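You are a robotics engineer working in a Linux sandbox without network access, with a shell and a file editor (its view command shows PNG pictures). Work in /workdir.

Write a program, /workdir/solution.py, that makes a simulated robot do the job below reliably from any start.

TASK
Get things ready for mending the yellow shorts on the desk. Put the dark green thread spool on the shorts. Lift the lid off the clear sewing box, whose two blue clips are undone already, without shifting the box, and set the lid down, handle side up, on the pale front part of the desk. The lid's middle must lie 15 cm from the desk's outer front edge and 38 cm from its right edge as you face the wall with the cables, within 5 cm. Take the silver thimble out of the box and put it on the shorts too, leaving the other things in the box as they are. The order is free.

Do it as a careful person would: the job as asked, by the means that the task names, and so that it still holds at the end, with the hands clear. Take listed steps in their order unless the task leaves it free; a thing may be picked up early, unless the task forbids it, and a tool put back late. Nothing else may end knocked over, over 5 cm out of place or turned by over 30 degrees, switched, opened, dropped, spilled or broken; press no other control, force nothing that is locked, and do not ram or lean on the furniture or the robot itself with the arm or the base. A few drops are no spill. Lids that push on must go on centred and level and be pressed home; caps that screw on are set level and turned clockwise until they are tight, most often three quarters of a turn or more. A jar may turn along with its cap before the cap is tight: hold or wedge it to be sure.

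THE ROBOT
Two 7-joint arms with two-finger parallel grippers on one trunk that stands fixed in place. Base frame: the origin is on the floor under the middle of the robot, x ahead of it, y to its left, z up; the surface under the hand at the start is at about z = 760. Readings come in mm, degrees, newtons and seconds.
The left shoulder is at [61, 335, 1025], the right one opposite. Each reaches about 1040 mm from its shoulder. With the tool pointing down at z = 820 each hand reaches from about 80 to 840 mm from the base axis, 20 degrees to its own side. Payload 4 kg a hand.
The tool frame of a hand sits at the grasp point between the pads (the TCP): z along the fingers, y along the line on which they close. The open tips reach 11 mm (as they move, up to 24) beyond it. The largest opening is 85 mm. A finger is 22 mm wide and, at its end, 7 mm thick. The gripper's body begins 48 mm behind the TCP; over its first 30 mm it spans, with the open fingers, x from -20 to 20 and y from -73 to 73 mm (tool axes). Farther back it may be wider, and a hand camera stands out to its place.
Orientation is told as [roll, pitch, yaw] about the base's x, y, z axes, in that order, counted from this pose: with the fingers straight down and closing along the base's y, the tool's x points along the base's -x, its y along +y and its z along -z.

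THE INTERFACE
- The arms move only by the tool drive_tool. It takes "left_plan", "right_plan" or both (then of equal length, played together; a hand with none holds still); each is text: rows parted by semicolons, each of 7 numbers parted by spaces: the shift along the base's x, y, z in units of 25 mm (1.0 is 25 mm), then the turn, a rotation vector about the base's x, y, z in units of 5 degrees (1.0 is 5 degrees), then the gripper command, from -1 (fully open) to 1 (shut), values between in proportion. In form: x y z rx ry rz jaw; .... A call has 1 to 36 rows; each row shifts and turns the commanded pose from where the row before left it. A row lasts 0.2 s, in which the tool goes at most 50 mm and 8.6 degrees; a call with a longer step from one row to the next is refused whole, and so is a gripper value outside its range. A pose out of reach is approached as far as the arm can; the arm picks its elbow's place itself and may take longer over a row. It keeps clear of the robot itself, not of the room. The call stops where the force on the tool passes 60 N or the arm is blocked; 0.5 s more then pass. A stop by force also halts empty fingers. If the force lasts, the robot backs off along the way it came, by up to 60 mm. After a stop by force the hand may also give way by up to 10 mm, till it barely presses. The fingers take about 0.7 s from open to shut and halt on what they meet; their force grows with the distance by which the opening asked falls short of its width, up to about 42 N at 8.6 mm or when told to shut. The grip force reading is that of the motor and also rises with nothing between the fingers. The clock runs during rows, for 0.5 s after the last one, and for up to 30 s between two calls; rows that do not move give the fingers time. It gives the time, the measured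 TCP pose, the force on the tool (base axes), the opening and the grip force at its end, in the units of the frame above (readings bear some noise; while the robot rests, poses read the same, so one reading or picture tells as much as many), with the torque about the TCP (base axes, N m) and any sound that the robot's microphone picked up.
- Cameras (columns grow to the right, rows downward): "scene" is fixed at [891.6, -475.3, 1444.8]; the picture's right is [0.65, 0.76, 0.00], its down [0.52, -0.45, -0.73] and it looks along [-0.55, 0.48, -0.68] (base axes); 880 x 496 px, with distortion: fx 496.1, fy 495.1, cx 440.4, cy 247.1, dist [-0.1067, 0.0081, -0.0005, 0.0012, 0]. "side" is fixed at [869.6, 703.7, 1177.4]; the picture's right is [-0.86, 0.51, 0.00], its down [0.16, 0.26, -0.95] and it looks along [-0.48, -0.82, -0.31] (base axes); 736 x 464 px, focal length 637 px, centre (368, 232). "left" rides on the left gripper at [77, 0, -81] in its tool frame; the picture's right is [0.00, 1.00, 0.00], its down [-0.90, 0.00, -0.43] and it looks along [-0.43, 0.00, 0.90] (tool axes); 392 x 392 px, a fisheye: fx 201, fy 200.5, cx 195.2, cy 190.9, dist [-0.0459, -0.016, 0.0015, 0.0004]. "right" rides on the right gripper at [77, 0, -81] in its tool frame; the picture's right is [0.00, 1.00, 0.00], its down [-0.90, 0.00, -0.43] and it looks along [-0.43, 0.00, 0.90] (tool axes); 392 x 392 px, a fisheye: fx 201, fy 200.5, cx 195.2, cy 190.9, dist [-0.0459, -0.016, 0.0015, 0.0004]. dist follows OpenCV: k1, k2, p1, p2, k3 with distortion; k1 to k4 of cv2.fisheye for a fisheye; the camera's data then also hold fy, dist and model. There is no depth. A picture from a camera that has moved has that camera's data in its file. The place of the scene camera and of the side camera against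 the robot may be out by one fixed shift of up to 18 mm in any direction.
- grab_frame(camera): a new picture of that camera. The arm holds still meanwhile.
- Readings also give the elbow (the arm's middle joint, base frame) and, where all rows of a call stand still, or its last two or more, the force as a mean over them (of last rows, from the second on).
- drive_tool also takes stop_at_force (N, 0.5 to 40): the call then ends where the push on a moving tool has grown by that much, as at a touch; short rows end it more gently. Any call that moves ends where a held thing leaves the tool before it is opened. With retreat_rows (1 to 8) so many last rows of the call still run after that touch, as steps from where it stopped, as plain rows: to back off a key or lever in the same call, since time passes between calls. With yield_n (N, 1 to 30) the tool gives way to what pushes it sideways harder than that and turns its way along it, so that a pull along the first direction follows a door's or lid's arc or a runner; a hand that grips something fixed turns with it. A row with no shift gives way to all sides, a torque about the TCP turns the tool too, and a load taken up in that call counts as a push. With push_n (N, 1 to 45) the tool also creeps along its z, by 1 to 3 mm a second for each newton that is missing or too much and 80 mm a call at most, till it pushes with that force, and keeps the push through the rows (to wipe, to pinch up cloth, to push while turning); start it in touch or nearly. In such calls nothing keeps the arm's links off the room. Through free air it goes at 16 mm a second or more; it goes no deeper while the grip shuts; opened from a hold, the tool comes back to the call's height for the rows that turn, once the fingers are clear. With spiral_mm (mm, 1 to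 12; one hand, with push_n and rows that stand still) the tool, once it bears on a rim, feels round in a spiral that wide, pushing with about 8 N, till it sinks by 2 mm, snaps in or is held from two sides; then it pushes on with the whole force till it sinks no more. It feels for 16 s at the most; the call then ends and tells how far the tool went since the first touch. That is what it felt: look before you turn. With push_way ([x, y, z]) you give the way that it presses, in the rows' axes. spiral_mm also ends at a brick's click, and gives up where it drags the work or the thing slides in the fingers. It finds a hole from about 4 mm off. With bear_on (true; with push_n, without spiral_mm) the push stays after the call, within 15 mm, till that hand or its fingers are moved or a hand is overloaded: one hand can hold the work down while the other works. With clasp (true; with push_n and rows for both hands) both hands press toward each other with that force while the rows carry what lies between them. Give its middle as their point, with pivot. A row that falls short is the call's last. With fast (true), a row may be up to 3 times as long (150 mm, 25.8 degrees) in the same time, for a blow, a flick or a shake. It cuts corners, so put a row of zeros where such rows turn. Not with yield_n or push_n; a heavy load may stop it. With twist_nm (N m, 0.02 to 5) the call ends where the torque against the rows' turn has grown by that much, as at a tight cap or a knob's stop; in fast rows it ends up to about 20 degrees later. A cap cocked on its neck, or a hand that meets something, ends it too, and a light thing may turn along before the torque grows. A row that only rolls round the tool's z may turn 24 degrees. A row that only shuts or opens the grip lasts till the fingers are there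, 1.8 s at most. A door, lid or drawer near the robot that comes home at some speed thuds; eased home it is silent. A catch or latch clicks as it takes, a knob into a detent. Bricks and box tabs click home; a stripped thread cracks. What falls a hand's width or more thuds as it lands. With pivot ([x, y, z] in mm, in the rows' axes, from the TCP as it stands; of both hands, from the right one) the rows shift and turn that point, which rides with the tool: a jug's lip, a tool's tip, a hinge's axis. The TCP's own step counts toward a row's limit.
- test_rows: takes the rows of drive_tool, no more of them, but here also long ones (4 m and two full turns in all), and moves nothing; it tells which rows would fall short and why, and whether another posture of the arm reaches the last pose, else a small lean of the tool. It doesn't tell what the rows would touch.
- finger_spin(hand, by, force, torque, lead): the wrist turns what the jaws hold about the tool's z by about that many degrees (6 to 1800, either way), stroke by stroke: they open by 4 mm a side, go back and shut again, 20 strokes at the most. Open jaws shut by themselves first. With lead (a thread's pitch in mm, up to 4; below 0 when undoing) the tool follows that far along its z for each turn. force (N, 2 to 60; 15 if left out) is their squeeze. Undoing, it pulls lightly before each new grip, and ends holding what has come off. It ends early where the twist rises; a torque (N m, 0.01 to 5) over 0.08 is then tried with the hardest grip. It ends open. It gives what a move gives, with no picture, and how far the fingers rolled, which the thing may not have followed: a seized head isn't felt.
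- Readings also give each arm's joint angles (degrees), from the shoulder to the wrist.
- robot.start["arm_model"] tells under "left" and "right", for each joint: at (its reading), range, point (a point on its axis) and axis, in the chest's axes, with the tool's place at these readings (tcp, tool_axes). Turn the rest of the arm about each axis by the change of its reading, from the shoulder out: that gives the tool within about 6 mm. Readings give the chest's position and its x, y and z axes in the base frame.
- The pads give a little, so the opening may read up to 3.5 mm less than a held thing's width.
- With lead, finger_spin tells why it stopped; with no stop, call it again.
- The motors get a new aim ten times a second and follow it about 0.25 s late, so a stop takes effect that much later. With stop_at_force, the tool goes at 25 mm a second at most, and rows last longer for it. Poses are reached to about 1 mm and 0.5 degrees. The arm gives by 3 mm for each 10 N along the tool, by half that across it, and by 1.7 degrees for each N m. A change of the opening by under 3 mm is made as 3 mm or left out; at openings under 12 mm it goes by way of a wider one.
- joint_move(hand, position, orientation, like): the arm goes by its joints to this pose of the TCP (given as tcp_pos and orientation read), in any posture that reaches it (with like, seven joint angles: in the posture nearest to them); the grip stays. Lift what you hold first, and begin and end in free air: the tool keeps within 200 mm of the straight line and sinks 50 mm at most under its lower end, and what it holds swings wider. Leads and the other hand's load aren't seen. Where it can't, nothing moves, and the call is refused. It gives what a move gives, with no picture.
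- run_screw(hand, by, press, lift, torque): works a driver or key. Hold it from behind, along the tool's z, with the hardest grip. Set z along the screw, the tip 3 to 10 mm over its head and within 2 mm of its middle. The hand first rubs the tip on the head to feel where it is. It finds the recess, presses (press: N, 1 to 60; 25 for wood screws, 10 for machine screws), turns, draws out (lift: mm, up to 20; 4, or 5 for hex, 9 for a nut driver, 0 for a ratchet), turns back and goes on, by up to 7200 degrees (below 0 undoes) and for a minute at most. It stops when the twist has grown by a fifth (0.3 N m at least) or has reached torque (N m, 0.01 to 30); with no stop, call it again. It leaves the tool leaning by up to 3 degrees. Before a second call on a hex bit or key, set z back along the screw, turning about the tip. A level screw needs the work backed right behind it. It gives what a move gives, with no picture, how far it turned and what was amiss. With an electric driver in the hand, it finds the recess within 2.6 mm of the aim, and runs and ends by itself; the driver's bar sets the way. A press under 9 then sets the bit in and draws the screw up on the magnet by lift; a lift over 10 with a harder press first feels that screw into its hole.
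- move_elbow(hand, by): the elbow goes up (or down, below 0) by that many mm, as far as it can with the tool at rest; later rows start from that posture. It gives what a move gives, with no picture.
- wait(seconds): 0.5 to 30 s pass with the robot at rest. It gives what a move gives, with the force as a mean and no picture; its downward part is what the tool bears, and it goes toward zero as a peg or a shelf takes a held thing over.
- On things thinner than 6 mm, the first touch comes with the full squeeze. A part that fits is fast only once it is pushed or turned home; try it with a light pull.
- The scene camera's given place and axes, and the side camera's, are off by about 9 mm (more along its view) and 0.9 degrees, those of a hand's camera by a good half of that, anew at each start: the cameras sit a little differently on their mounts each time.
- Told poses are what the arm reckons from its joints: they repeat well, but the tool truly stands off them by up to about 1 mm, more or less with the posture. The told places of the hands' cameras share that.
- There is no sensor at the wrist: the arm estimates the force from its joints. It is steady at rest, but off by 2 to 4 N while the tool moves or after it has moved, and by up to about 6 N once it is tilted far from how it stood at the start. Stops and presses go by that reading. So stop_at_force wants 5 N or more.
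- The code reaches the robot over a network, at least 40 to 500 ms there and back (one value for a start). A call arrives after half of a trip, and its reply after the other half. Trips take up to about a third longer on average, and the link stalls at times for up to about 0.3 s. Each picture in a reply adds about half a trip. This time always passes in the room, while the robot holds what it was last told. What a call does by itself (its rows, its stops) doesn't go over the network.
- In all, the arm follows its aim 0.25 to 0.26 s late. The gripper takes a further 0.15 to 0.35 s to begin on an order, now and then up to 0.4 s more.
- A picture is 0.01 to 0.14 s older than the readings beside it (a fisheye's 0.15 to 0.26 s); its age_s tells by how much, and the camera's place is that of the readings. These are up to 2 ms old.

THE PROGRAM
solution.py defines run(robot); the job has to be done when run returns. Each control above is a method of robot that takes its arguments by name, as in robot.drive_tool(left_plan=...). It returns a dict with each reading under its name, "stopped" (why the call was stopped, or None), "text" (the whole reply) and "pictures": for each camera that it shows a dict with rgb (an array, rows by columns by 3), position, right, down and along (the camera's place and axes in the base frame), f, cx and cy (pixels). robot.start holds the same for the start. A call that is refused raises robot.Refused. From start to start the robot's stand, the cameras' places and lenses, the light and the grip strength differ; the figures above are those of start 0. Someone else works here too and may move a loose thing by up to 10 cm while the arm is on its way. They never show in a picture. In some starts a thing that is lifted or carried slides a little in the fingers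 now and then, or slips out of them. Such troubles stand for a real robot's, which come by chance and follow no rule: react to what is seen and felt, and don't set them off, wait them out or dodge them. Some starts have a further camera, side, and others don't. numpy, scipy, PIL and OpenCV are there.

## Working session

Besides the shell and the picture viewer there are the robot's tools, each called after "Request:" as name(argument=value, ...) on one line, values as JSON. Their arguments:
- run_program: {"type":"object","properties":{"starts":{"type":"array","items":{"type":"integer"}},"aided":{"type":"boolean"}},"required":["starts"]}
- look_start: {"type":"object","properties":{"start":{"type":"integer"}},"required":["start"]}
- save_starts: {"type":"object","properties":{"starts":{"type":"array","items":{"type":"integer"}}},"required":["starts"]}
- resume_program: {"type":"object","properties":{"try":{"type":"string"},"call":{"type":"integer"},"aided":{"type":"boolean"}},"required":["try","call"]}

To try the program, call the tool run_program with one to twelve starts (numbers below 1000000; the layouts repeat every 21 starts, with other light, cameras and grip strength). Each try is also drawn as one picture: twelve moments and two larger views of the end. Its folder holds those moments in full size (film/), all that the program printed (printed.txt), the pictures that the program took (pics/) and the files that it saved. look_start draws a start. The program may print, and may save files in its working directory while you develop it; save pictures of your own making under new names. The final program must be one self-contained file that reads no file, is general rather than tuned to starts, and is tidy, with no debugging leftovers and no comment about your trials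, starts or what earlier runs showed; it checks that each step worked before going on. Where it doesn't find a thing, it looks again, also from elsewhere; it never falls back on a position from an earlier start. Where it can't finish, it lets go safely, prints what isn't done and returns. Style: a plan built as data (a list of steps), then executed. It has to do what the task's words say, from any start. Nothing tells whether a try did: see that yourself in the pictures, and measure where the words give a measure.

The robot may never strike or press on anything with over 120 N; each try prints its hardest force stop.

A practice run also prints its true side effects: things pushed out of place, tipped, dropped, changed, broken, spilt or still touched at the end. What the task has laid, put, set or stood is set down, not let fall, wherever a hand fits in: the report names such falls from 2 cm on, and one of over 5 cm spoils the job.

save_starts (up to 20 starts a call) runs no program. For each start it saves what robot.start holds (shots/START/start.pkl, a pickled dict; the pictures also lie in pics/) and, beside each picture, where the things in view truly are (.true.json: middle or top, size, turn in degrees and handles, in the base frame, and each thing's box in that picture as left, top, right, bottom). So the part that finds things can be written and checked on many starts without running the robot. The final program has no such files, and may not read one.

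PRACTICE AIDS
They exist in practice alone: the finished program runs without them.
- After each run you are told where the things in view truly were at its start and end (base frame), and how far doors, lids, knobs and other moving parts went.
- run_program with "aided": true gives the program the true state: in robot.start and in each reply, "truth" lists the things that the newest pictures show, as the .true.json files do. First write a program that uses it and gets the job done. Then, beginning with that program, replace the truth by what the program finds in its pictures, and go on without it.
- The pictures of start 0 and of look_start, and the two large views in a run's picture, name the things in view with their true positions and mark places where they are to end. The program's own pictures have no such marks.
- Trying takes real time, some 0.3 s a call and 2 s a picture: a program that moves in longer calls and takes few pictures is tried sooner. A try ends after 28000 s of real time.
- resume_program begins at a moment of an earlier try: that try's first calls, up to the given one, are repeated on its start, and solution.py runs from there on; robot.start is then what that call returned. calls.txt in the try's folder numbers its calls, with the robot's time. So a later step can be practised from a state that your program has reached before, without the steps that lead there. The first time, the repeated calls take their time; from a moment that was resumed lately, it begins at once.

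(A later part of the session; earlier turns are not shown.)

```bash
cd /workdir && sed -n 420,800p solution.py
```

```text
    """Fits (outline, pose) pairs to the views. Given a first guess of the camera's mount, fits that too.

    `matched` is, for each thing and view, the share of its line that was found where the fit puts it.
    """
    outlines, poses = [thing[0] for thing in things], np.array([thing[1] for thing in things], float)
    free = np.tile(free, (len(things), 1))
    count = free.sum()
    pairs = list(itertools.product(range(len(things)), views))

    def unpack(values):
        guess = poses.copy()
        guess[free] = values[:count]
        return guess, None if mount is None else values[count:]

    def misses(values):
        guess, seat = unpack(values)
        return [((view.project(placed(outlines[k].line, guess[k]), seat) - pixels) * across).sum(1)[good]
                for (k, view), (pixels, across, good) in zip(pairs, traces)]

    def residuals(values):
        priors = [(values[:count] - poses[free]) / 30]
        if mount is not None:
            priors.append(values[count:] / (8, 8, 8, 1, 1, 1))
        return np.concatenate(misses(values) + priors)

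    values = np.r_[poses[free], [] if mount is None else mount]
    for slack in slacks:
        guess, seat = unpack(values)
        traces = [trace(view, outlines[k], guess[k], seat, slack) for k, view in pairs]
        values = least_squares(residuals, values, loss="cauchy", f_scale=slack / 5).x
    matched = [(np.abs(miss) < 1.8).sum() / len(outlines[k].line) for (k, _), miss in zip(pairs, misses(values))]
    return Fit(*unpack(values), np.reshape(matched, (len(things), len(views))))


def glints(view, patch):
    """From 0 to 1 for each cell: how sharply the picture changes there, at half a thimble's height."""
    sheen = view.read(patch.points(THIMBLE_SEEN_AT), "sheen").astype(np.float32)
    slope = np.hypot(*np.gradient(cv2.GaussianBlur(sheen, (0, 0), 0.9 / patch.cell), patch.cell))
    return np.clip(slope / 0.035 - 0.25, 0, 1)


def find_thimble(views, patch, allowed):
    """The middle of a small silvery island that has sharp edges on every side.

    Glare moves from view to view, so only edges that the views share are counted.
    """
    edges = np.sort([glints(view, patch) for view in views], axis=0)
    shared = np.nan_to_num(mean_seen(edges[:-1], 0, least=len(views) - 1))
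    silver = np.mean([is_silver(*view.read(patch.points(THIMBLE_SEEN_AT), "green", "blue")) for view in views], axis=0)
    x, y = np.meshgrid(*[np.arange(-20, 20.1, patch.cell)] * 2)
    radius, sector = np.hypot(x, y), np.round(np.degrees(np.arctan2(y, x)) / 45) % 8

    def mean_over(values, mask):
        return cv2.filter2D(values, -1, mask / mask.sum())

    sides = np.sort([mean_over(shared, (radius >= 6) & (radius < 12) & (sector == k)) for k in range(8)], axis=0)
    score = sides[:4].mean(0) - 2 * mean_over(np.nan_to_num(edges[0]), (radius >= 15) & (radius < 20))
    centre, match = patch.peak(np.where(allowed & (mean_over(silver, radius < THIMBLE_RADIUS) > 0.3), score, -1))
    if match < 0.29:
        return None
    for _ in range(4):
        weight = shared * (np.linalg.norm(patch.xy - centre, axis=-1) < 14)
        centre = np.average(patch.xy.reshape(-1, 2), axis=0, weights=weight.ravel())
    return centre


Clutter = namedtuple("Clutter", "patch gap")


def find_clutter(views, thimble):
    """How far each place round the thimble is from anything that has not the colour of the ground."""
    patch = Patch(thimble, (70, 70), 1.0)
    radius = np.linalg.norm(patch.xy - thimble[:2], axis=-1)
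    votes = []
    for view in views:
        colour = np.dstack(view.read(patch.points(thimble[2] + 10), "green", "blue", "sheen"))
        change = colour - np.nanmedian(colour[(radius > 14) & (radius < 22)], axis=0)
        votes.append((np.abs(change[..., :2]) > (0.16, 0.3)).any(-1) | (change[..., 2] < -0.45))
    things = cv2.medianBlur(((np.mean(votes, 0) > 0.8) & (radius > 14)).astype(np.uint8), 5)
    return Clutter(patch, patch.depth_inside(1 - things))


# ---------------------------------------------------------------------------------------- moving

class Pose(namedtuple("Pose", "position angles")):
    """The TCP's position and the hand's (yaw, lean, roll)."""

    @property
    def axes(self):
        return attitude(*self.angles)

    def raised(self, by):
        return Pose(self.position + by * UP, self.angles)

    def at_least(self, z):
        return self.raised(max(0.0, z - self.position[2]))

    def toward(self, other, share):
        change = wrapped(np.subtract(other.angles, self.angles))
        return Pose(self.position + share * (other.position - self.position), self.angles + share * change)


# The opening on the way in, the thing's width, the opening asked to hold it, and the widths that mean it is held.
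Grip = namedtuple("Grip", "thing wide width squeeze held")
SPOOL_BY_ENDS = Grip("spool", 85.0, 58.0, 45.0, (52.0, 64.0))
SPOOL_BY_SIDES = Grip("spool", 50.0, 25.0, 13.0, (18.0, 29.0))
LID_BY_HANDLE = Grip("lid", 22.0, 8.0, 0.0, (4.0, 12.0))
THIMBLE_NARROWLY = Grip("thimble", 31.0, 18.0, 8.0, (11.5, 29.0))
THIMBLE_WIDELY = THIMBLE_NARROWLY._replace(wide=42.0)


class Hand:
    """One arm with its gripper and its camera."""

    def __init__(self, robot, side):
        self.robot, self.side, self.sign = robot, side, 1 if side == "left" else -1
        self.shoulder = np.array([61.0, 335.0 * self.sign, 1025.0])
        self.mount, self.gains = np.zeros(6), np.ones(3)
        self.opening = FULL_OPENING
        self.partner = self.grip = self.taken_at = None
        self._note(robot.start)

    def _note(self, reply):
        self.pose = Pose(np.array(reply[self.side + "_tcp_pos"]), np.array(reply[self.side + "_orientation"][::-1]))
        self.width = reply[self.side + "_width"]
        self.parked = False

    def _call(self, control, **arguments):
        try:
            return getattr(self.robot, control)(**arguments)
        except self.robot.Refused as refusal:
            raise Trouble(f"the {self.side} arm refused: {refusal}") from refusal

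    def look(self):
        return View(self._call("grab_frame", camera=self.side)["pictures"][self.side], self)

    # What the arm can do.

    def easy_yaw(self, point):
        """The yaw at which the last joint is in the middle of its range."""
        return 180 + np.degrees(np.arctan2(point[1] - self.shoulder[1], point[0] - self.shoulder[0]))

    def twist(self, pose):
        return wrapped(pose.angles[0] - self.easy_yaw(pose.position))

    def strain(self, pose):
        """How awkward the pose, and coming down to it, is for the arm; infinite if it is out of reach."""
        wrist = pose.position - WRIST_TO_TCP * pose.axes[:, 2] - self.shoulder
        rise = max(0.0, TRAVEL_HEIGHT - pose.position[2])
        far = max(np.linalg.norm(wrist), np.linalg.norm(wrist + rise * UP))
        near, twist = np.hypot(wrist[0], wrist[1]), abs(self.twist(pose))
        if far > 728 or near < 250 or wrist[0] < 120 or twist > 115:
            return np.inf
        return twist / 12 + max(0, far - 660) / 5 + max(0, 340 - near) / 8

    # Plain moves.

    def _rows(self, pose, step):
        """Rows for a straight move that starts and ends gently and never turns the wrist through its stop."""
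        start = self.pose
        shift, turn = pose.position - start.position, wrapped(np.subtract(pose.angles, start.angles))
        turn[0] = self.easy_yaw(pose.position) + self.twist(pose) - self.easy_yaw(start.position) - self.twist(start)
        count = int(max(1, np.ceil(np.linalg.norm(shift) / step), np.ceil(np.abs(turn).sum() / 8)))
        paces = np.ones(count) if count < 3 else np.r_[0.35, 0.75, np.ones(count - 2), 0.75, 0.35]
        way = [Pose(start.position + share * shift, start.angles + share * turn)
               for share in np.r_[0, np.cumsum(paces) / paces.sum(), 1]]
        return [[*(b.position - a.position) / 25, *Rotation.from_matrix(b.axes @ a.axes.T).as_rotvec(degrees=True) / 5]
                for a, b in zip(way, way[1:])]

    def _drive(self, rows, **options):
        jaw = 1 - 2 * self.opening / FULL_OPENING
        for first in range(0, len(rows), 36):
            plan = "; ".join(" ".join(f"{value:.4f}" for value in (*row, jaw)) for row in rows[first:first + 36])
            reply = self._call("drive_tool", **{self.side + "_plan": plan}, **options)
            self._note(reply)
            if reply["stopped"]:
                return True
        return False

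    def _is_at(self, pose):
        return (np.linalg.norm(self.pose.position - pose.position) < 10
                and Rotation.from_matrix(self.pose.axes @ pose.axes.T).magnitude() < np.radians(3))

    def move(self, pose, step=40.0, force=None):
        """Goes to the pose, `step` mm a row. Given a force, tells whether a touch held the hand up on the way."""
        stopped = self._drive(self._rows(pose, step), **({"stop_at_force": force} if force else {}))
        if self.grip and self.width < self.grip.held[0]:
            grip, self.grip = self.grip, None
            self.set_opening(grip.wide)
            raise Trouble(f"the {grip.thing} has slipped out of the fingers")
        if not (stopped and force) and not self._is_at(pose):
            raise Trouble(f"the {self.side} hand did not get where it was sent")
        return stopped or self.pose.position[2] > pose.position[2] + 3

    def feel_down(self, pose, step=4.0, expected=5.0):
        """Creeps down to the pose and tells whether it touched.

        The force reading wanders, so a touch higher above the pose than expected has to repeat itself.
        """
        force, before = 6.0, np.inf
        while self.move(pose, step=step, force=force):
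            z = self.pose.position[2]
            if z < pose.position[2] + expected or z > before - 2.5:
                return True
            force, before = 9.0, z
        return False

    def reach_down(self, pose):
        if self.feel_down(pose) and self.pose.position[2] > pose.position[2] + 5:
            raise Trouble("the fingers came down on something")

    def set_opening(self, opening):
        self.opening = min(opening, FULL_OPENING)
        self._drive([[0] * 6])

    def rise(self, z=TRAVEL_HEIGHT):
        if self.pose.position[2] < z - 5:
            self.move(self.pose.at_least(z), step=25)

    def swing(self, pose):
        """Goes by its joints, high above the desk, into the plain posture with the elbow up."""
        outward = self.sign * (self.easy_yaw(pose.position) - 180)
        yaw, lean, roll = map(float, wrapped(np.array(pose.angles, float)))
        like = [-outward, 20, 0, 90, 0, 70, -self.sign * self.twist(pose)]
        self._note(self._call("joint_move", hand=self.side, position=pose.position.tolist(),
                              orientation=[roll, lean, yaw], like=list(map(float, like))))
        if not self._is_at(pose):
            raise Trouble(f"the {self.side} arm did not swing to where it was sent")

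    def park(self):
        if not self.parked:
            position = np.array([430.0, 470.0 * self.sign, 1080.0])
            pose = Pose(position, (self.easy_yaw(position), 0, 0))
            if self.pose.position[2] < TRAVEL_HEIGHT + 55:
                self.travel(pose, alone=False)
            try:
                self.swing(pose)
            except Trouble:
                self.move(pose)
            self.parked = True

    def travel(self, pose, opening=FULL_OPENING, alone=True):
        """Takes the empty hand up, over everything on the desk and down to the pose."""
        if alone:
            self.partner.park()
        self.rise()
        self.opening = opening
        above = pose.at_least(TRAVEL_HEIGHT)
        try:
            self.move(above)
        except Trouble:
            self.swing(pose.at_least(TRAVEL_HEIGHT + 55))
        if not self._is_at(pose):
            self.move(pose, step=25)

    # Handling things.

    def take(self, grip):
        self.set_opening(grip.squeeze)
        if not grip.held[0] < self.width < grip.held[1]:
            self.set_opening(grip.wide)
            raise Trouble(f"the fingers did not get hold of the {grip.thing}")
        self.grip, self.taken_at = grip, self.pose

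    def set_down(self, pose, level, margin=15.0):
        """Carries the load with the TCP at that level, feels the last `margin` mm down and lets go."""
        self.move(self.pose.at_least(level), step=12)
        self.move(pose.at_least(level), step=20)
        self.move(pose.raised(margin), step=15)
        self.release(pose)

    def release(self, pose):
        if self.feel_down(pose, step=3):
            self.move(self.pose.raised(0.8))
        self.grip = None
        self.set_opening(self.width + 13)
        self.move(self.pose.raised(35), step=10)

    def let_go(self):
        """Puts back what the hand still holds, or else lowers it where it is; then takes the hand up."""
        try:
            if self.grip:
                self.set_down(self.taken_at, TRAVEL_HEIGHT + 20, margin=45)
        except Trouble:
            if self.grip:
                self.release(Pose(at_height(self.pose.position, DESK + 25), self.pose.angles))
        self.rise()


# ---------------------------------------------------------------------------------------- looking about

LOOKOUTS = [(620, 0), (400, 200), (400, -200), (800, -200), (750, 300)]
HANDLE_ON_DESK = DESK + LID_FACE + HANDLE_OVER_FACE
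HANDLE_ON_BOX = HANDLE_ON_DESK + LID_SEAT


class Job:
    """The two hands and all that has been found out so far."""

    def __init__(self, robot):
        self.left, self.right = self.hands = Hand(robot, "left"), Hand(robot, "right")
        self.left.partner, self.right.partner = self.right, self.left
        by_name = {hand.side: hand for hand in self.hands}
        self.first_views = [View(picture, by_name.get(name)) for name, picture in robot.start["pictures"].items()]
        self.desk = self.shorts = self.spool = self.box = self.lid = self.thimble = self.clutter = None
        self.laid = set()       # things that were set down by hand; one that fell into place is taken up again

    def look_at(self, point, distance, turn=0.0, hand=None):
        """A view of the point from that distance, the hand being turned so far from its easiest yaw."""
        options = []
        for one, lean, roll in itertools.product([hand] if hand else self.hands, range(-20, 56, 5), range(-35, 36, 5)):
            angles = (one.easy_yaw(point) + turn, lean, roll)
            pose = Pose(point[:3] - attitude(*angles) @ (CAMERA_ON_TOOL + distance * CLEAR_SIGHT), angles)
            pose = pose.at_least(TRAVEL_HEIGHT)
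            options.append((one.strain(pose) + np.hypot(lean, roll) / 2 + 6 * one.parked, one, pose))
        cost, hand, pose = min(options, key=lambda option: option[0])
        if np.isinf(cost):
            return None
        hand.travel(pose)
        return hand.look()

    def look_round(self, point, distance, turns=(-85, 0, 85), hand=None):
        """Views of the point from several sides."""
        views = [view for view in (self.look_at(point, distance, turn, hand) for turn in turns) if view]
        if len(views) < 2:
            raise OutOfSight("that place cannot be seen from two sides")
        return views

    def search(self, thing, finder, near, distance):
        """Looks where the thing should be, from side after side, and then all over the desk."""
        tries = [(near, distance, turn) for turn in (0, -60, 60) if near is not None]
        tries += [(at_height(point, DESK), 400, 0) for point in LOOKOUTS]
        for point, distance, turn in tries:
            view = self.look_at(point, distance, turn)
            found = finder(view, point) if view else None
            if found is not None:
                return found
        raise Trouble(f"the {thing} cannot be found")

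    def at_first_sight(self, finder):
        return next((found for found in map(finder, self.first_views) if found is not None), None)

    def take(self, hand, grip):
        hand.take(grip)
        self.laid.discard(grip.thing)


def see_shorts(job):
    hint = job.shorts or job.at_first_sight(find_shorts)
    near = hint.middle if hint else None
    for _ in range(3):
        job.shorts = job.search("shorts", lambda view, _: find_shorts(view), near, 350)
        if near is not None and apart(job.shorts.middle, near) < 70:
            return
        near = job.shorts.middle


def see_spool(job):
    hint = job.spool or job.at_first_sight(lambda view: find_spool(view, LOOKOUTS[0], 550))
    job.spool = job.search("spool", lambda view, near: find_spool(view, near, 350), hint and hint.centre, 300)


def spot_lid(job, heights):
    hint = job.lid
    if hint is None:
        hint = job.at_first_sight(lambda view: find_handle(view, LOOKOUTS[0], 500, heights))
    job.lid = job.search("lid", lambda view, near: find_handle(view, near, 300, heights), hint, 260)


def see_lid(job):
    """Finds the handle's pose; the lid may be on the box, on the desk, or leaning between them."""
    spot_lid(job, np.linspace(HANDLE_ON_DESK, HANDLE_ON_BOX, 5))
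    views = job.look_round(job.lid, 200)
    fit = fit_outlines(views, [(HANDLE, job.lid)], ANY_WAY, slacks=(22, 12, 8, 5, 4))
    z = min((HANDLE_ON_DESK, HANDLE_ON_BOX), key=lambda z: abs(z - fit.poses[0][2]))
    level = fit_outlines(views, [(HANDLE, (*fit.poses[0][:2], z, fit.poses[0][3], 0, 0))])
    if level.matched.mean() > fit.matched.mean() - 0.1:
        fit = level
    if fit.matched.min() < 0.7:
        raise Trouble("the lid's handle cannot be made out")
    job.lid = fit.poses[0]
```

```bash
cd /workdir && sed -n 800,1137p solution.py
```

```text
    job.lid = fit.poses[0]
    if job.lid[2] == HANDLE_ON_BOX:
        job.box[:2] = job.lid[:2]
        job.box[3] += wrapped(job.lid[3] - job.box[3], 180)
        see_box(job, views)
        job.lid[3] += wrapped(job.box[3] - job.lid[3], 180)


def see_box(job, views):
    """Fits the rim anew; if the box is not where it was, that is tried from places round about."""
    shifts = sorted(itertools.product(range(-100, 101, 25), repeat=2), key=lambda shift: np.hypot(*shift))
    for shift in shifts:
        fit = fit_outlines(views, [(RIM, job.box + (*shift, 0, 0, 0, 0))])
        if fit.matched.mean() > 0.5:
            job.box = fit.poses[0]
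            return
    raise Trouble("the box's rim cannot be made out")


def thimble_in_box(job):
    views = job.look_round(at_height(job.box, DESK + BOX_FLOOR), 245)
    see_box(job, views)
    patch = Patch(job.box, BOX_INSIDE + 20, 1.0, job.box[3])
    on_floor = (np.abs(seen_from_box(patch.points(DESK), job.box)[..., :2]) < BOX_INSIDE - 6).all(-1)
    return find_thimble(views, patch, on_floor), views


def thimble_near(point, job):
    views = job.look_round(at_height(point, DESK), 245)
    patch = Patch(point, (120, 120), 1.0)
    allowed = (np.abs(patch.xy - point[:2]) < 100).all(-1)
    if job.spool:
        allowed &= np.linalg.norm(patch.xy - job.spool.centre[:2], axis=-1) > 42      # its ends glint, too
    return find_thimble(views, patch, allowed), views


def see_thimble(job):
    """Looks where the thimble was last, in the box, and then all round the way from there to the shorts."""
    looks = [thimble_in_box]
    if job.thimble is not None:
        looks.insert(int(is_in_box(job.thimble, job.box)), functools.partial(thimble_near, job.thimble))
    midway = (job.box[:2] + job.shorts.middle[:2]) / 2
    looks += [functools.partial(thimble_near, midway + (x, y)) for x in (0, 180, -180) for y in (0, -180, 180)]
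    for look in looks:
        with contextlib.suppress(OutOfSight):
            centre, views = look(job)
            if centre is not None:
                job.thimble = at_height(centre, floor_at(job, at_height(centre, DESK)))
                job.clutter = find_clutter(views, job.thimble)
                return
    raise Trouble("the thimble cannot be found")


def floor_at(job, point):
    if is_in_box(point, job.box):
        return DESK + BOX_FLOOR
    return DESK + CLOTH + LOFT if job.shorts and lies_on(job.shorts, point, 0) else DESK


# ---------------------------------------------------------------------------------------- choosing grasps

Choice = namedtuple("Choice", "hand pose grip cost")


def pose_round(centre, floor, angles, grip):
    """The pose that has the centre between the finger tips, as deep as the floor allows."""
    axes = attitude(*angles)
    corner = 11 * abs(axes[2, 0]) + (grip.wide / 2 + 7) * abs(axes[2, 1])
    depth = min((centre[2] - floor - 2.5 - corner) / -axes[2, 2], 6.0)
    return Pose(centre - axes[:, 2] * (tip_reach(grip.width) - depth), angles)


def room_for(job, pose, parts, clutter=None):
    """The least gap between the hand and the box, the things round the thimble, or low things on the desk."""
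    points = np.vstack(parts) @ pose.axes.T + pose.position
    gaps = [(parts[-1] @ pose.axes[2]).min() + pose.position[2] - DESK - 20]
    if job.box is not None:
        gaps.append(gap_to_box(points, job.box, is_in_box(pose.position, job.box)))
    if clutter:
        gaps.append(clutter.patch.sample(clutter.gap, points[points[:, 2] < DESK + 30], 99).min(initial=99))
    return min(gaps)


def choose(job, choices, clutter=None):
    """The choice that is easiest for the arm and leaves the hand the most room."""
    best, least = None, np.inf
    for choice in choices:
        cost = choice.cost + choice.hand.strain(choice.pose)
        if cost < least:
            room = room_for(job, choice.pose, hand_parts(choice.grip.wide), clutter)
            cost += 8 * max(0, 9 - room)
            if room > 1.5 and cost < least:
                best, least = choice, cost
    if best is None:
        raise Trouble("no hand can get there")
    return best


def spool_grasps(job):
    centre, heading = job.spool
    floor = floor_at(job, centre)
    centre = at_height(centre, floor + SPOOL_RADIUS)
    for hand, (grip, across, extra), flip, skew, lean in itertools.product(
            job.hands, ((SPOOL_BY_ENDS, 0, 0), (SPOOL_BY_SIDES, 90, 8)), (0, 180), (0, -10, 10), range(0, 56, 5)):
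        pose = pose_round(centre, floor, (heading + across + flip + skew, lean, 0), grip)
        yield Choice(hand, pose, grip, extra + abs(skew) * 1.5 + lean / 3)


def thimble_grasps(job):
    """Close to a wall, the thimble may have to be taken with narrow jaws, aslant, or off the middle of the pads."""
    centre = job.thimble + THIMBLE_HEIGHT / 2 * UP
    for aside, hand, (grip, extra), turn, lean, roll in itertools.product(
            (0, -5, 5), job.hands, ((THIMBLE_WIDELY, 0), (THIMBLE_NARROWLY, 10)),
            range(-108, 109, 6), range(-25, 46, 5), (0, -6, 6, -20, 20)):
        yaw = hand.easy_yaw(centre) + turn
        pose = pose_round(centre + aside * turned(yaw)[:, 0], job.thimble[2], (yaw, lean, roll), grip)
        yield Choice(hand, pose, grip, extra + 8 * abs(aside) + roll ** 2 / 6 + abs(lean) / 3)


def put_on_shorts(job, hand, foot, middle, spot):
    """Sets the held thing down with its foot on the spot, as upright as it was taken if the arm reaches so."""
    grip, held = hand.grip, hand.taken_at
    offset = held.axes.T @ (middle - held.position)
    choices = []
    for turn, lean in itertools.product(range(-90, 91, 10), range(-25, 56, 5)):
        angles = (hand.easy_yaw(spot) + turn, lean, held.angles[2])
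        pose = Pose(spot + middle - foot - attitude(*angles) @ offset, angles)
        tipping = abs(lean) / 3 if grip is SPOOL_BY_ENDS else 5 * abs(lean - held.angles[1])
        choices.append(Choice(hand, pose, grip, tipping + abs(wrapped(angles[0] - held.angles[0])) / 6))
    pose = choose(job, choices).pose

    level = max(held.position[2], pose.position[2]) + 36
    way = [hand.pose.at_least(level).toward(pose.at_least(level), share) for share in np.linspace(0, 1, 30)]
    if job.box is not None and min(room_for(job, point, hand_parts(grip.width)) for point in way) < 15:
        level = TRAVEL_HEIGHT - 8
    hand.set_down(pose, level, margin=25)
    job.laid.add(grip.thing)


# ---------------------------------------------------------------------------------------- the steps

def hands_are_clear(job):
    return all(hand.parked for hand in job.hands)


def park_hands(job):
    for hand in sorted(job.hands, key=lambda hand: -hand.sign * hand.pose.position[1]):
        hand.park()


def cameras_are_calibrated(job):
    return all(hand.mount.any() for hand in job.hands)


def calibrate_cameras(job):
    """Finds how each hand's camera sits on its mount and how it tints, from views of the closed box."""
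    spot_lid(job, [HANDLE_ON_BOX])
    for hand in job.hands:
        if not hand.mount.any():
            aside = turned(hand.easy_yaw(job.lid)) @ (0, 110, 0)
            views = job.look_round(job.lid, 220, (-85, 85), hand)
            views += filter(None, (job.look_at(job.lid[:3] + shift, 200, 0, hand) for shift in (aside, -aside)))
            handle = fit_outlines(views, [(HANDLE, job.lid)], mount=hand.mount, slacks=(22, 12, 8))
            rim = np.r_[at_height(handle.poses[0], DESK + RIM_HEIGHT), handle.poses[0][3:]]
            fit = fit_outlines(views, [(HANDLE, handle.poses[0]), (RIM, rim)], mount=handle.mount)
            if fit.matched[0].mean() < 0.6 or fit.matched[1].mean() < 0.4:
                raise Trouble("the views of the box do not agree")
            job.lid, job.box = fit.poses
            hand.gains, hand.mount = white_balance(views, job.box), fit.mount


def desk_is_measured(job):
    return job.desk is not None


def measure_desk(job):
    """Takes views of the desk's front right part till two of them agree on its corner."""
    found = []
    for point, turn in (((420, -370), 80), ((450, -330), 0), ((400, -300), -80), ((350, -250), 40), ((500, -450), -40)):
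        view = job.look_at(at_height(point, DESK), 430, turn, job.right)
        desk = view and find_desk(view)
        if desk:
            for other in found:
                if apart(desk.corner, other.corner) < 15:
                    job.desk = Desk((desk.corner + other.corner) / 2, (desk.heading + other.heading) / 2)
                    return
            found.append(desk)
    raise Trouble("the desk's edges cannot be made out")


def spool_is_on_shorts(job):
    see_shorts(job)
    see_spool(job)
    return "spool" in job.laid and lies_on(job.shorts, job.spool.centre, 25)


def move_spool(job):
    grasp = choose(job, spool_grasps(job))
    hand = grasp.hand
    hand.travel(grasp.pose.at_least(TRAVEL_HEIGHT), grasp.grip.wide)
    for height in (45, 30):
        before, seen = job.spool, find_spool(hand.look(), job.spool.centre, 160)
        job.spool = seen or before
        if not seen or apart(seen.centre, before.centre) > 15 or abs(wrapped(seen.heading - before.heading, 180)) > 15:
            raise Trouble("the spool is no longer where it was")
        grasp = choose(job, (choice for choice in spool_grasps(job) if choice.hand is hand and choice.grip is grasp.grip
                             and abs(wrapped(choice.pose.angles[0] - grasp.pose.angles[0])) < 30))
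        hand.move(grasp.pose.raised(height), step=20)
    hand.reach_down(grasp.pose)
    foot = at_height(job.spool.centre, floor_at(job, job.spool.centre))
    spot = free_spot(job.shorts, job.shorts.middle - (0, 45, 0), job.thimble)
    job.take(hand, grasp.grip)
    try:
        put_on_shorts(job, hand, foot, foot + SPOOL_RADIUS * UP, spot)
    finally:
        job.spool = job.spool._replace(centre=at_height(hand.pose.position, DESK))


def place_for_lid(job):
    """The place asked for or, within the tolerance, the nearest one to it that is clear of the box."""
    axes = turned(job.desk.heading)
    goal = at_height(job.desk.corner, DESK) + axes @ (LID_FROM_FRONT, LID_FROM_RIGHT, 0)
    away = at_height(goal - job.box[:3], 0) / apart(goal, job.box)
    for shift in np.linspace(0, 0.6 * LID_TOLERANCE, 7):
        if gap_to_box(rim_line(LID_HALF) @ axes.T + goal + shift * away, job.box, inside=False) > 20:
            break
    return goal + shift * away


def lid_is_in_place(job):
    see_lid(job)
    return ("lid" in job.laid and abs(job.lid[2] - HANDLE_ON_DESK) < 8
            and apart(job.lid, place_for_lid(job)) < 0.4 * LID_TOLERANCE)


def handle_pose(lid, flip):
    """The pose with the finger tips on the lid's face, on either side of the middle of the handle."""
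    position = placed(np.array([0, HANDLE_REACH, tip_reach(LID_BY_HANDLE.wide) - HANDLE_OVER_FACE]), lid)
    spin = Rotation.from_euler("ZYX", lid[3:], degrees=True) * Rotation.from_euler("z", flip, degrees=True)
    return Pose(position, spin.as_euler("ZYX", degrees=True))


def move_lid(job):
    goal = np.r_[at_height(place_for_lid(job), HANDLE_ON_DESK), job.desk.heading, 0, 0]
    goal[3] += 180 * round((job.lid[3] - goal[3]) / 180)
    cost, hand, flip = min(((hand.strain(handle_pose(job.lid, flip)) + hand.strain(handle_pose(goal, flip)), hand, flip)
                            for hand in job.hands for flip in (0, 180)), key=lambda option: option[0])
    if np.isinf(cost):
        raise Trouble("no hand can carry the lid from there")

    hand.travel(handle_pose(job.lid, flip).raised(50), LID_BY_HANDLE.wide)
    fit = fit_outlines([hand.look()], [(HANDLE, job.lid)], SHIFTED, slacks=(8, 5, 4))
    if fit.matched.min() < 0.35 or apart(fit.poses[0], job.lid) > 6:
        raise Trouble("the lid is no longer where it was")
    job.lid = fit.poses[0]
    grasp = handle_pose(job.lid, flip)
    hand.move(grasp.raised(14), step=15)
    if not hand.feel_down(grasp.raised(-6), step=2, expected=8) or hand.pose.position[2] > grasp.position[2] + 5:
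        raise Trouble("the finger tips did not meet the lid where they should")
    hand.move(hand.pose.raised(1.2))
    job.take(hand, LID_BY_HANDLE)

    try:
        end, sag = handle_pose(goal, flip), HANDLE_REACH + 5      # the handle may swing up between the fingers
        hand.move(hand.pose.raised(20), step=5)
        hand.set_down(end, end.position[2] + BOX_HEIGHT + sag + 5, margin=sag)
        job.laid.add("lid")
    finally:
        job.lid[:3] = at_height(hand.pose.position - turned(job.lid[3]) @ (0, HANDLE_REACH, 0), HANDLE_ON_DESK)


def thimble_is_on_shorts(job):
    see_shorts(job)
    see_thimble(job)
    return "thimble" in job.laid and lies_on(job.shorts, job.thimble, 15)


def move_thimble(job):
    hand, pose, grip, _ = choose(job, thimble_grasps(job), job.clutter)
    spot = free_spot(job.shorts, job.shorts.middle + (0, 40, 0), job.spool and job.spool.centre)
    way_out = UP if is_in_box(job.thimble, job.box) else pose.axes[:, 2] / pose.axes[2, 2]   # from under the rim
    above = Pose(pose.position + 40 * way_out, pose.angles)
    hand.travel(above.at_least(TRAVEL_HEIGHT), grip.wide)
    hand.move(above, step=15)
    if not mean_seen(glints(hand.look(), Patch(job.thimble, (8, 8), 1.0)).ravel(), 0, least=60) > 0.25:
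        raise Trouble("the thimble is no longer where it was")
    try:
        hand.reach_down(pose)
        job.take(hand, grip)
    finally:
        hand.move(above, step=12)
    try:
        put_on_shorts(job, hand, job.thimble, job.thimble + THIMBLE_HEIGHT / 2 * UP, spot)
    finally:
        job.thimble = at_height(hand.pose.position, DESK)


# ---------------------------------------------------------------------------------------- the plan

Step = namedtuple("Step", "aim holds work needs", defaults=[()])
TRIES = 5

HANDS = Step("the hands are clear", hands_are_clear, park_hands)
CAMERAS = Step("the hands' cameras are calibrated", cameras_are_calibrated, calibrate_cameras)
EDGES = Step("the desk's edges are measured", desk_is_measured, measure_desk)
SPOOL = Step("the green spool lies on the shorts", spool_is_on_shorts, move_spool)
LID = Step("the lid lies at its place on the desk", lid_is_in_place, move_lid, needs=(CAMERAS, EDGES))
THIMBLE = Step("the thimble is on the shorts", thimble_is_on_shorts, move_thimble, needs=(LID,))

PLAN = [
    HANDS, CAMERAS, EDGES,
    SPOOL, LID, THIMBLE,
    SPOOL, LID, THIMBLE,        # once more, as each part still has to hold at the end
    HANDS,
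]


def carry_out(job, step):
    """Checks and works in turn till the step's aim is seen to hold."""
    for tries_left in range(TRIES, -1, -1):
        try:
            for hand in job.hands:
                hand.let_go()
            if step.holds(job):
                return True
            if tries_left:
                step.work(job)
        except Trouble as trouble:
            print(f"While seeing to it that {step.aim}: {trouble}.")
    return False


def run(robot):
    job, done = Job(robot), {}
    for step in PLAN:
        done[step] = all(done[need] for need in step.needs) and carry_out(job, step)
    for step, holds in done.items():
        print(f"{'Done' if holds else 'NOT done'}: {step.aim}.")
```

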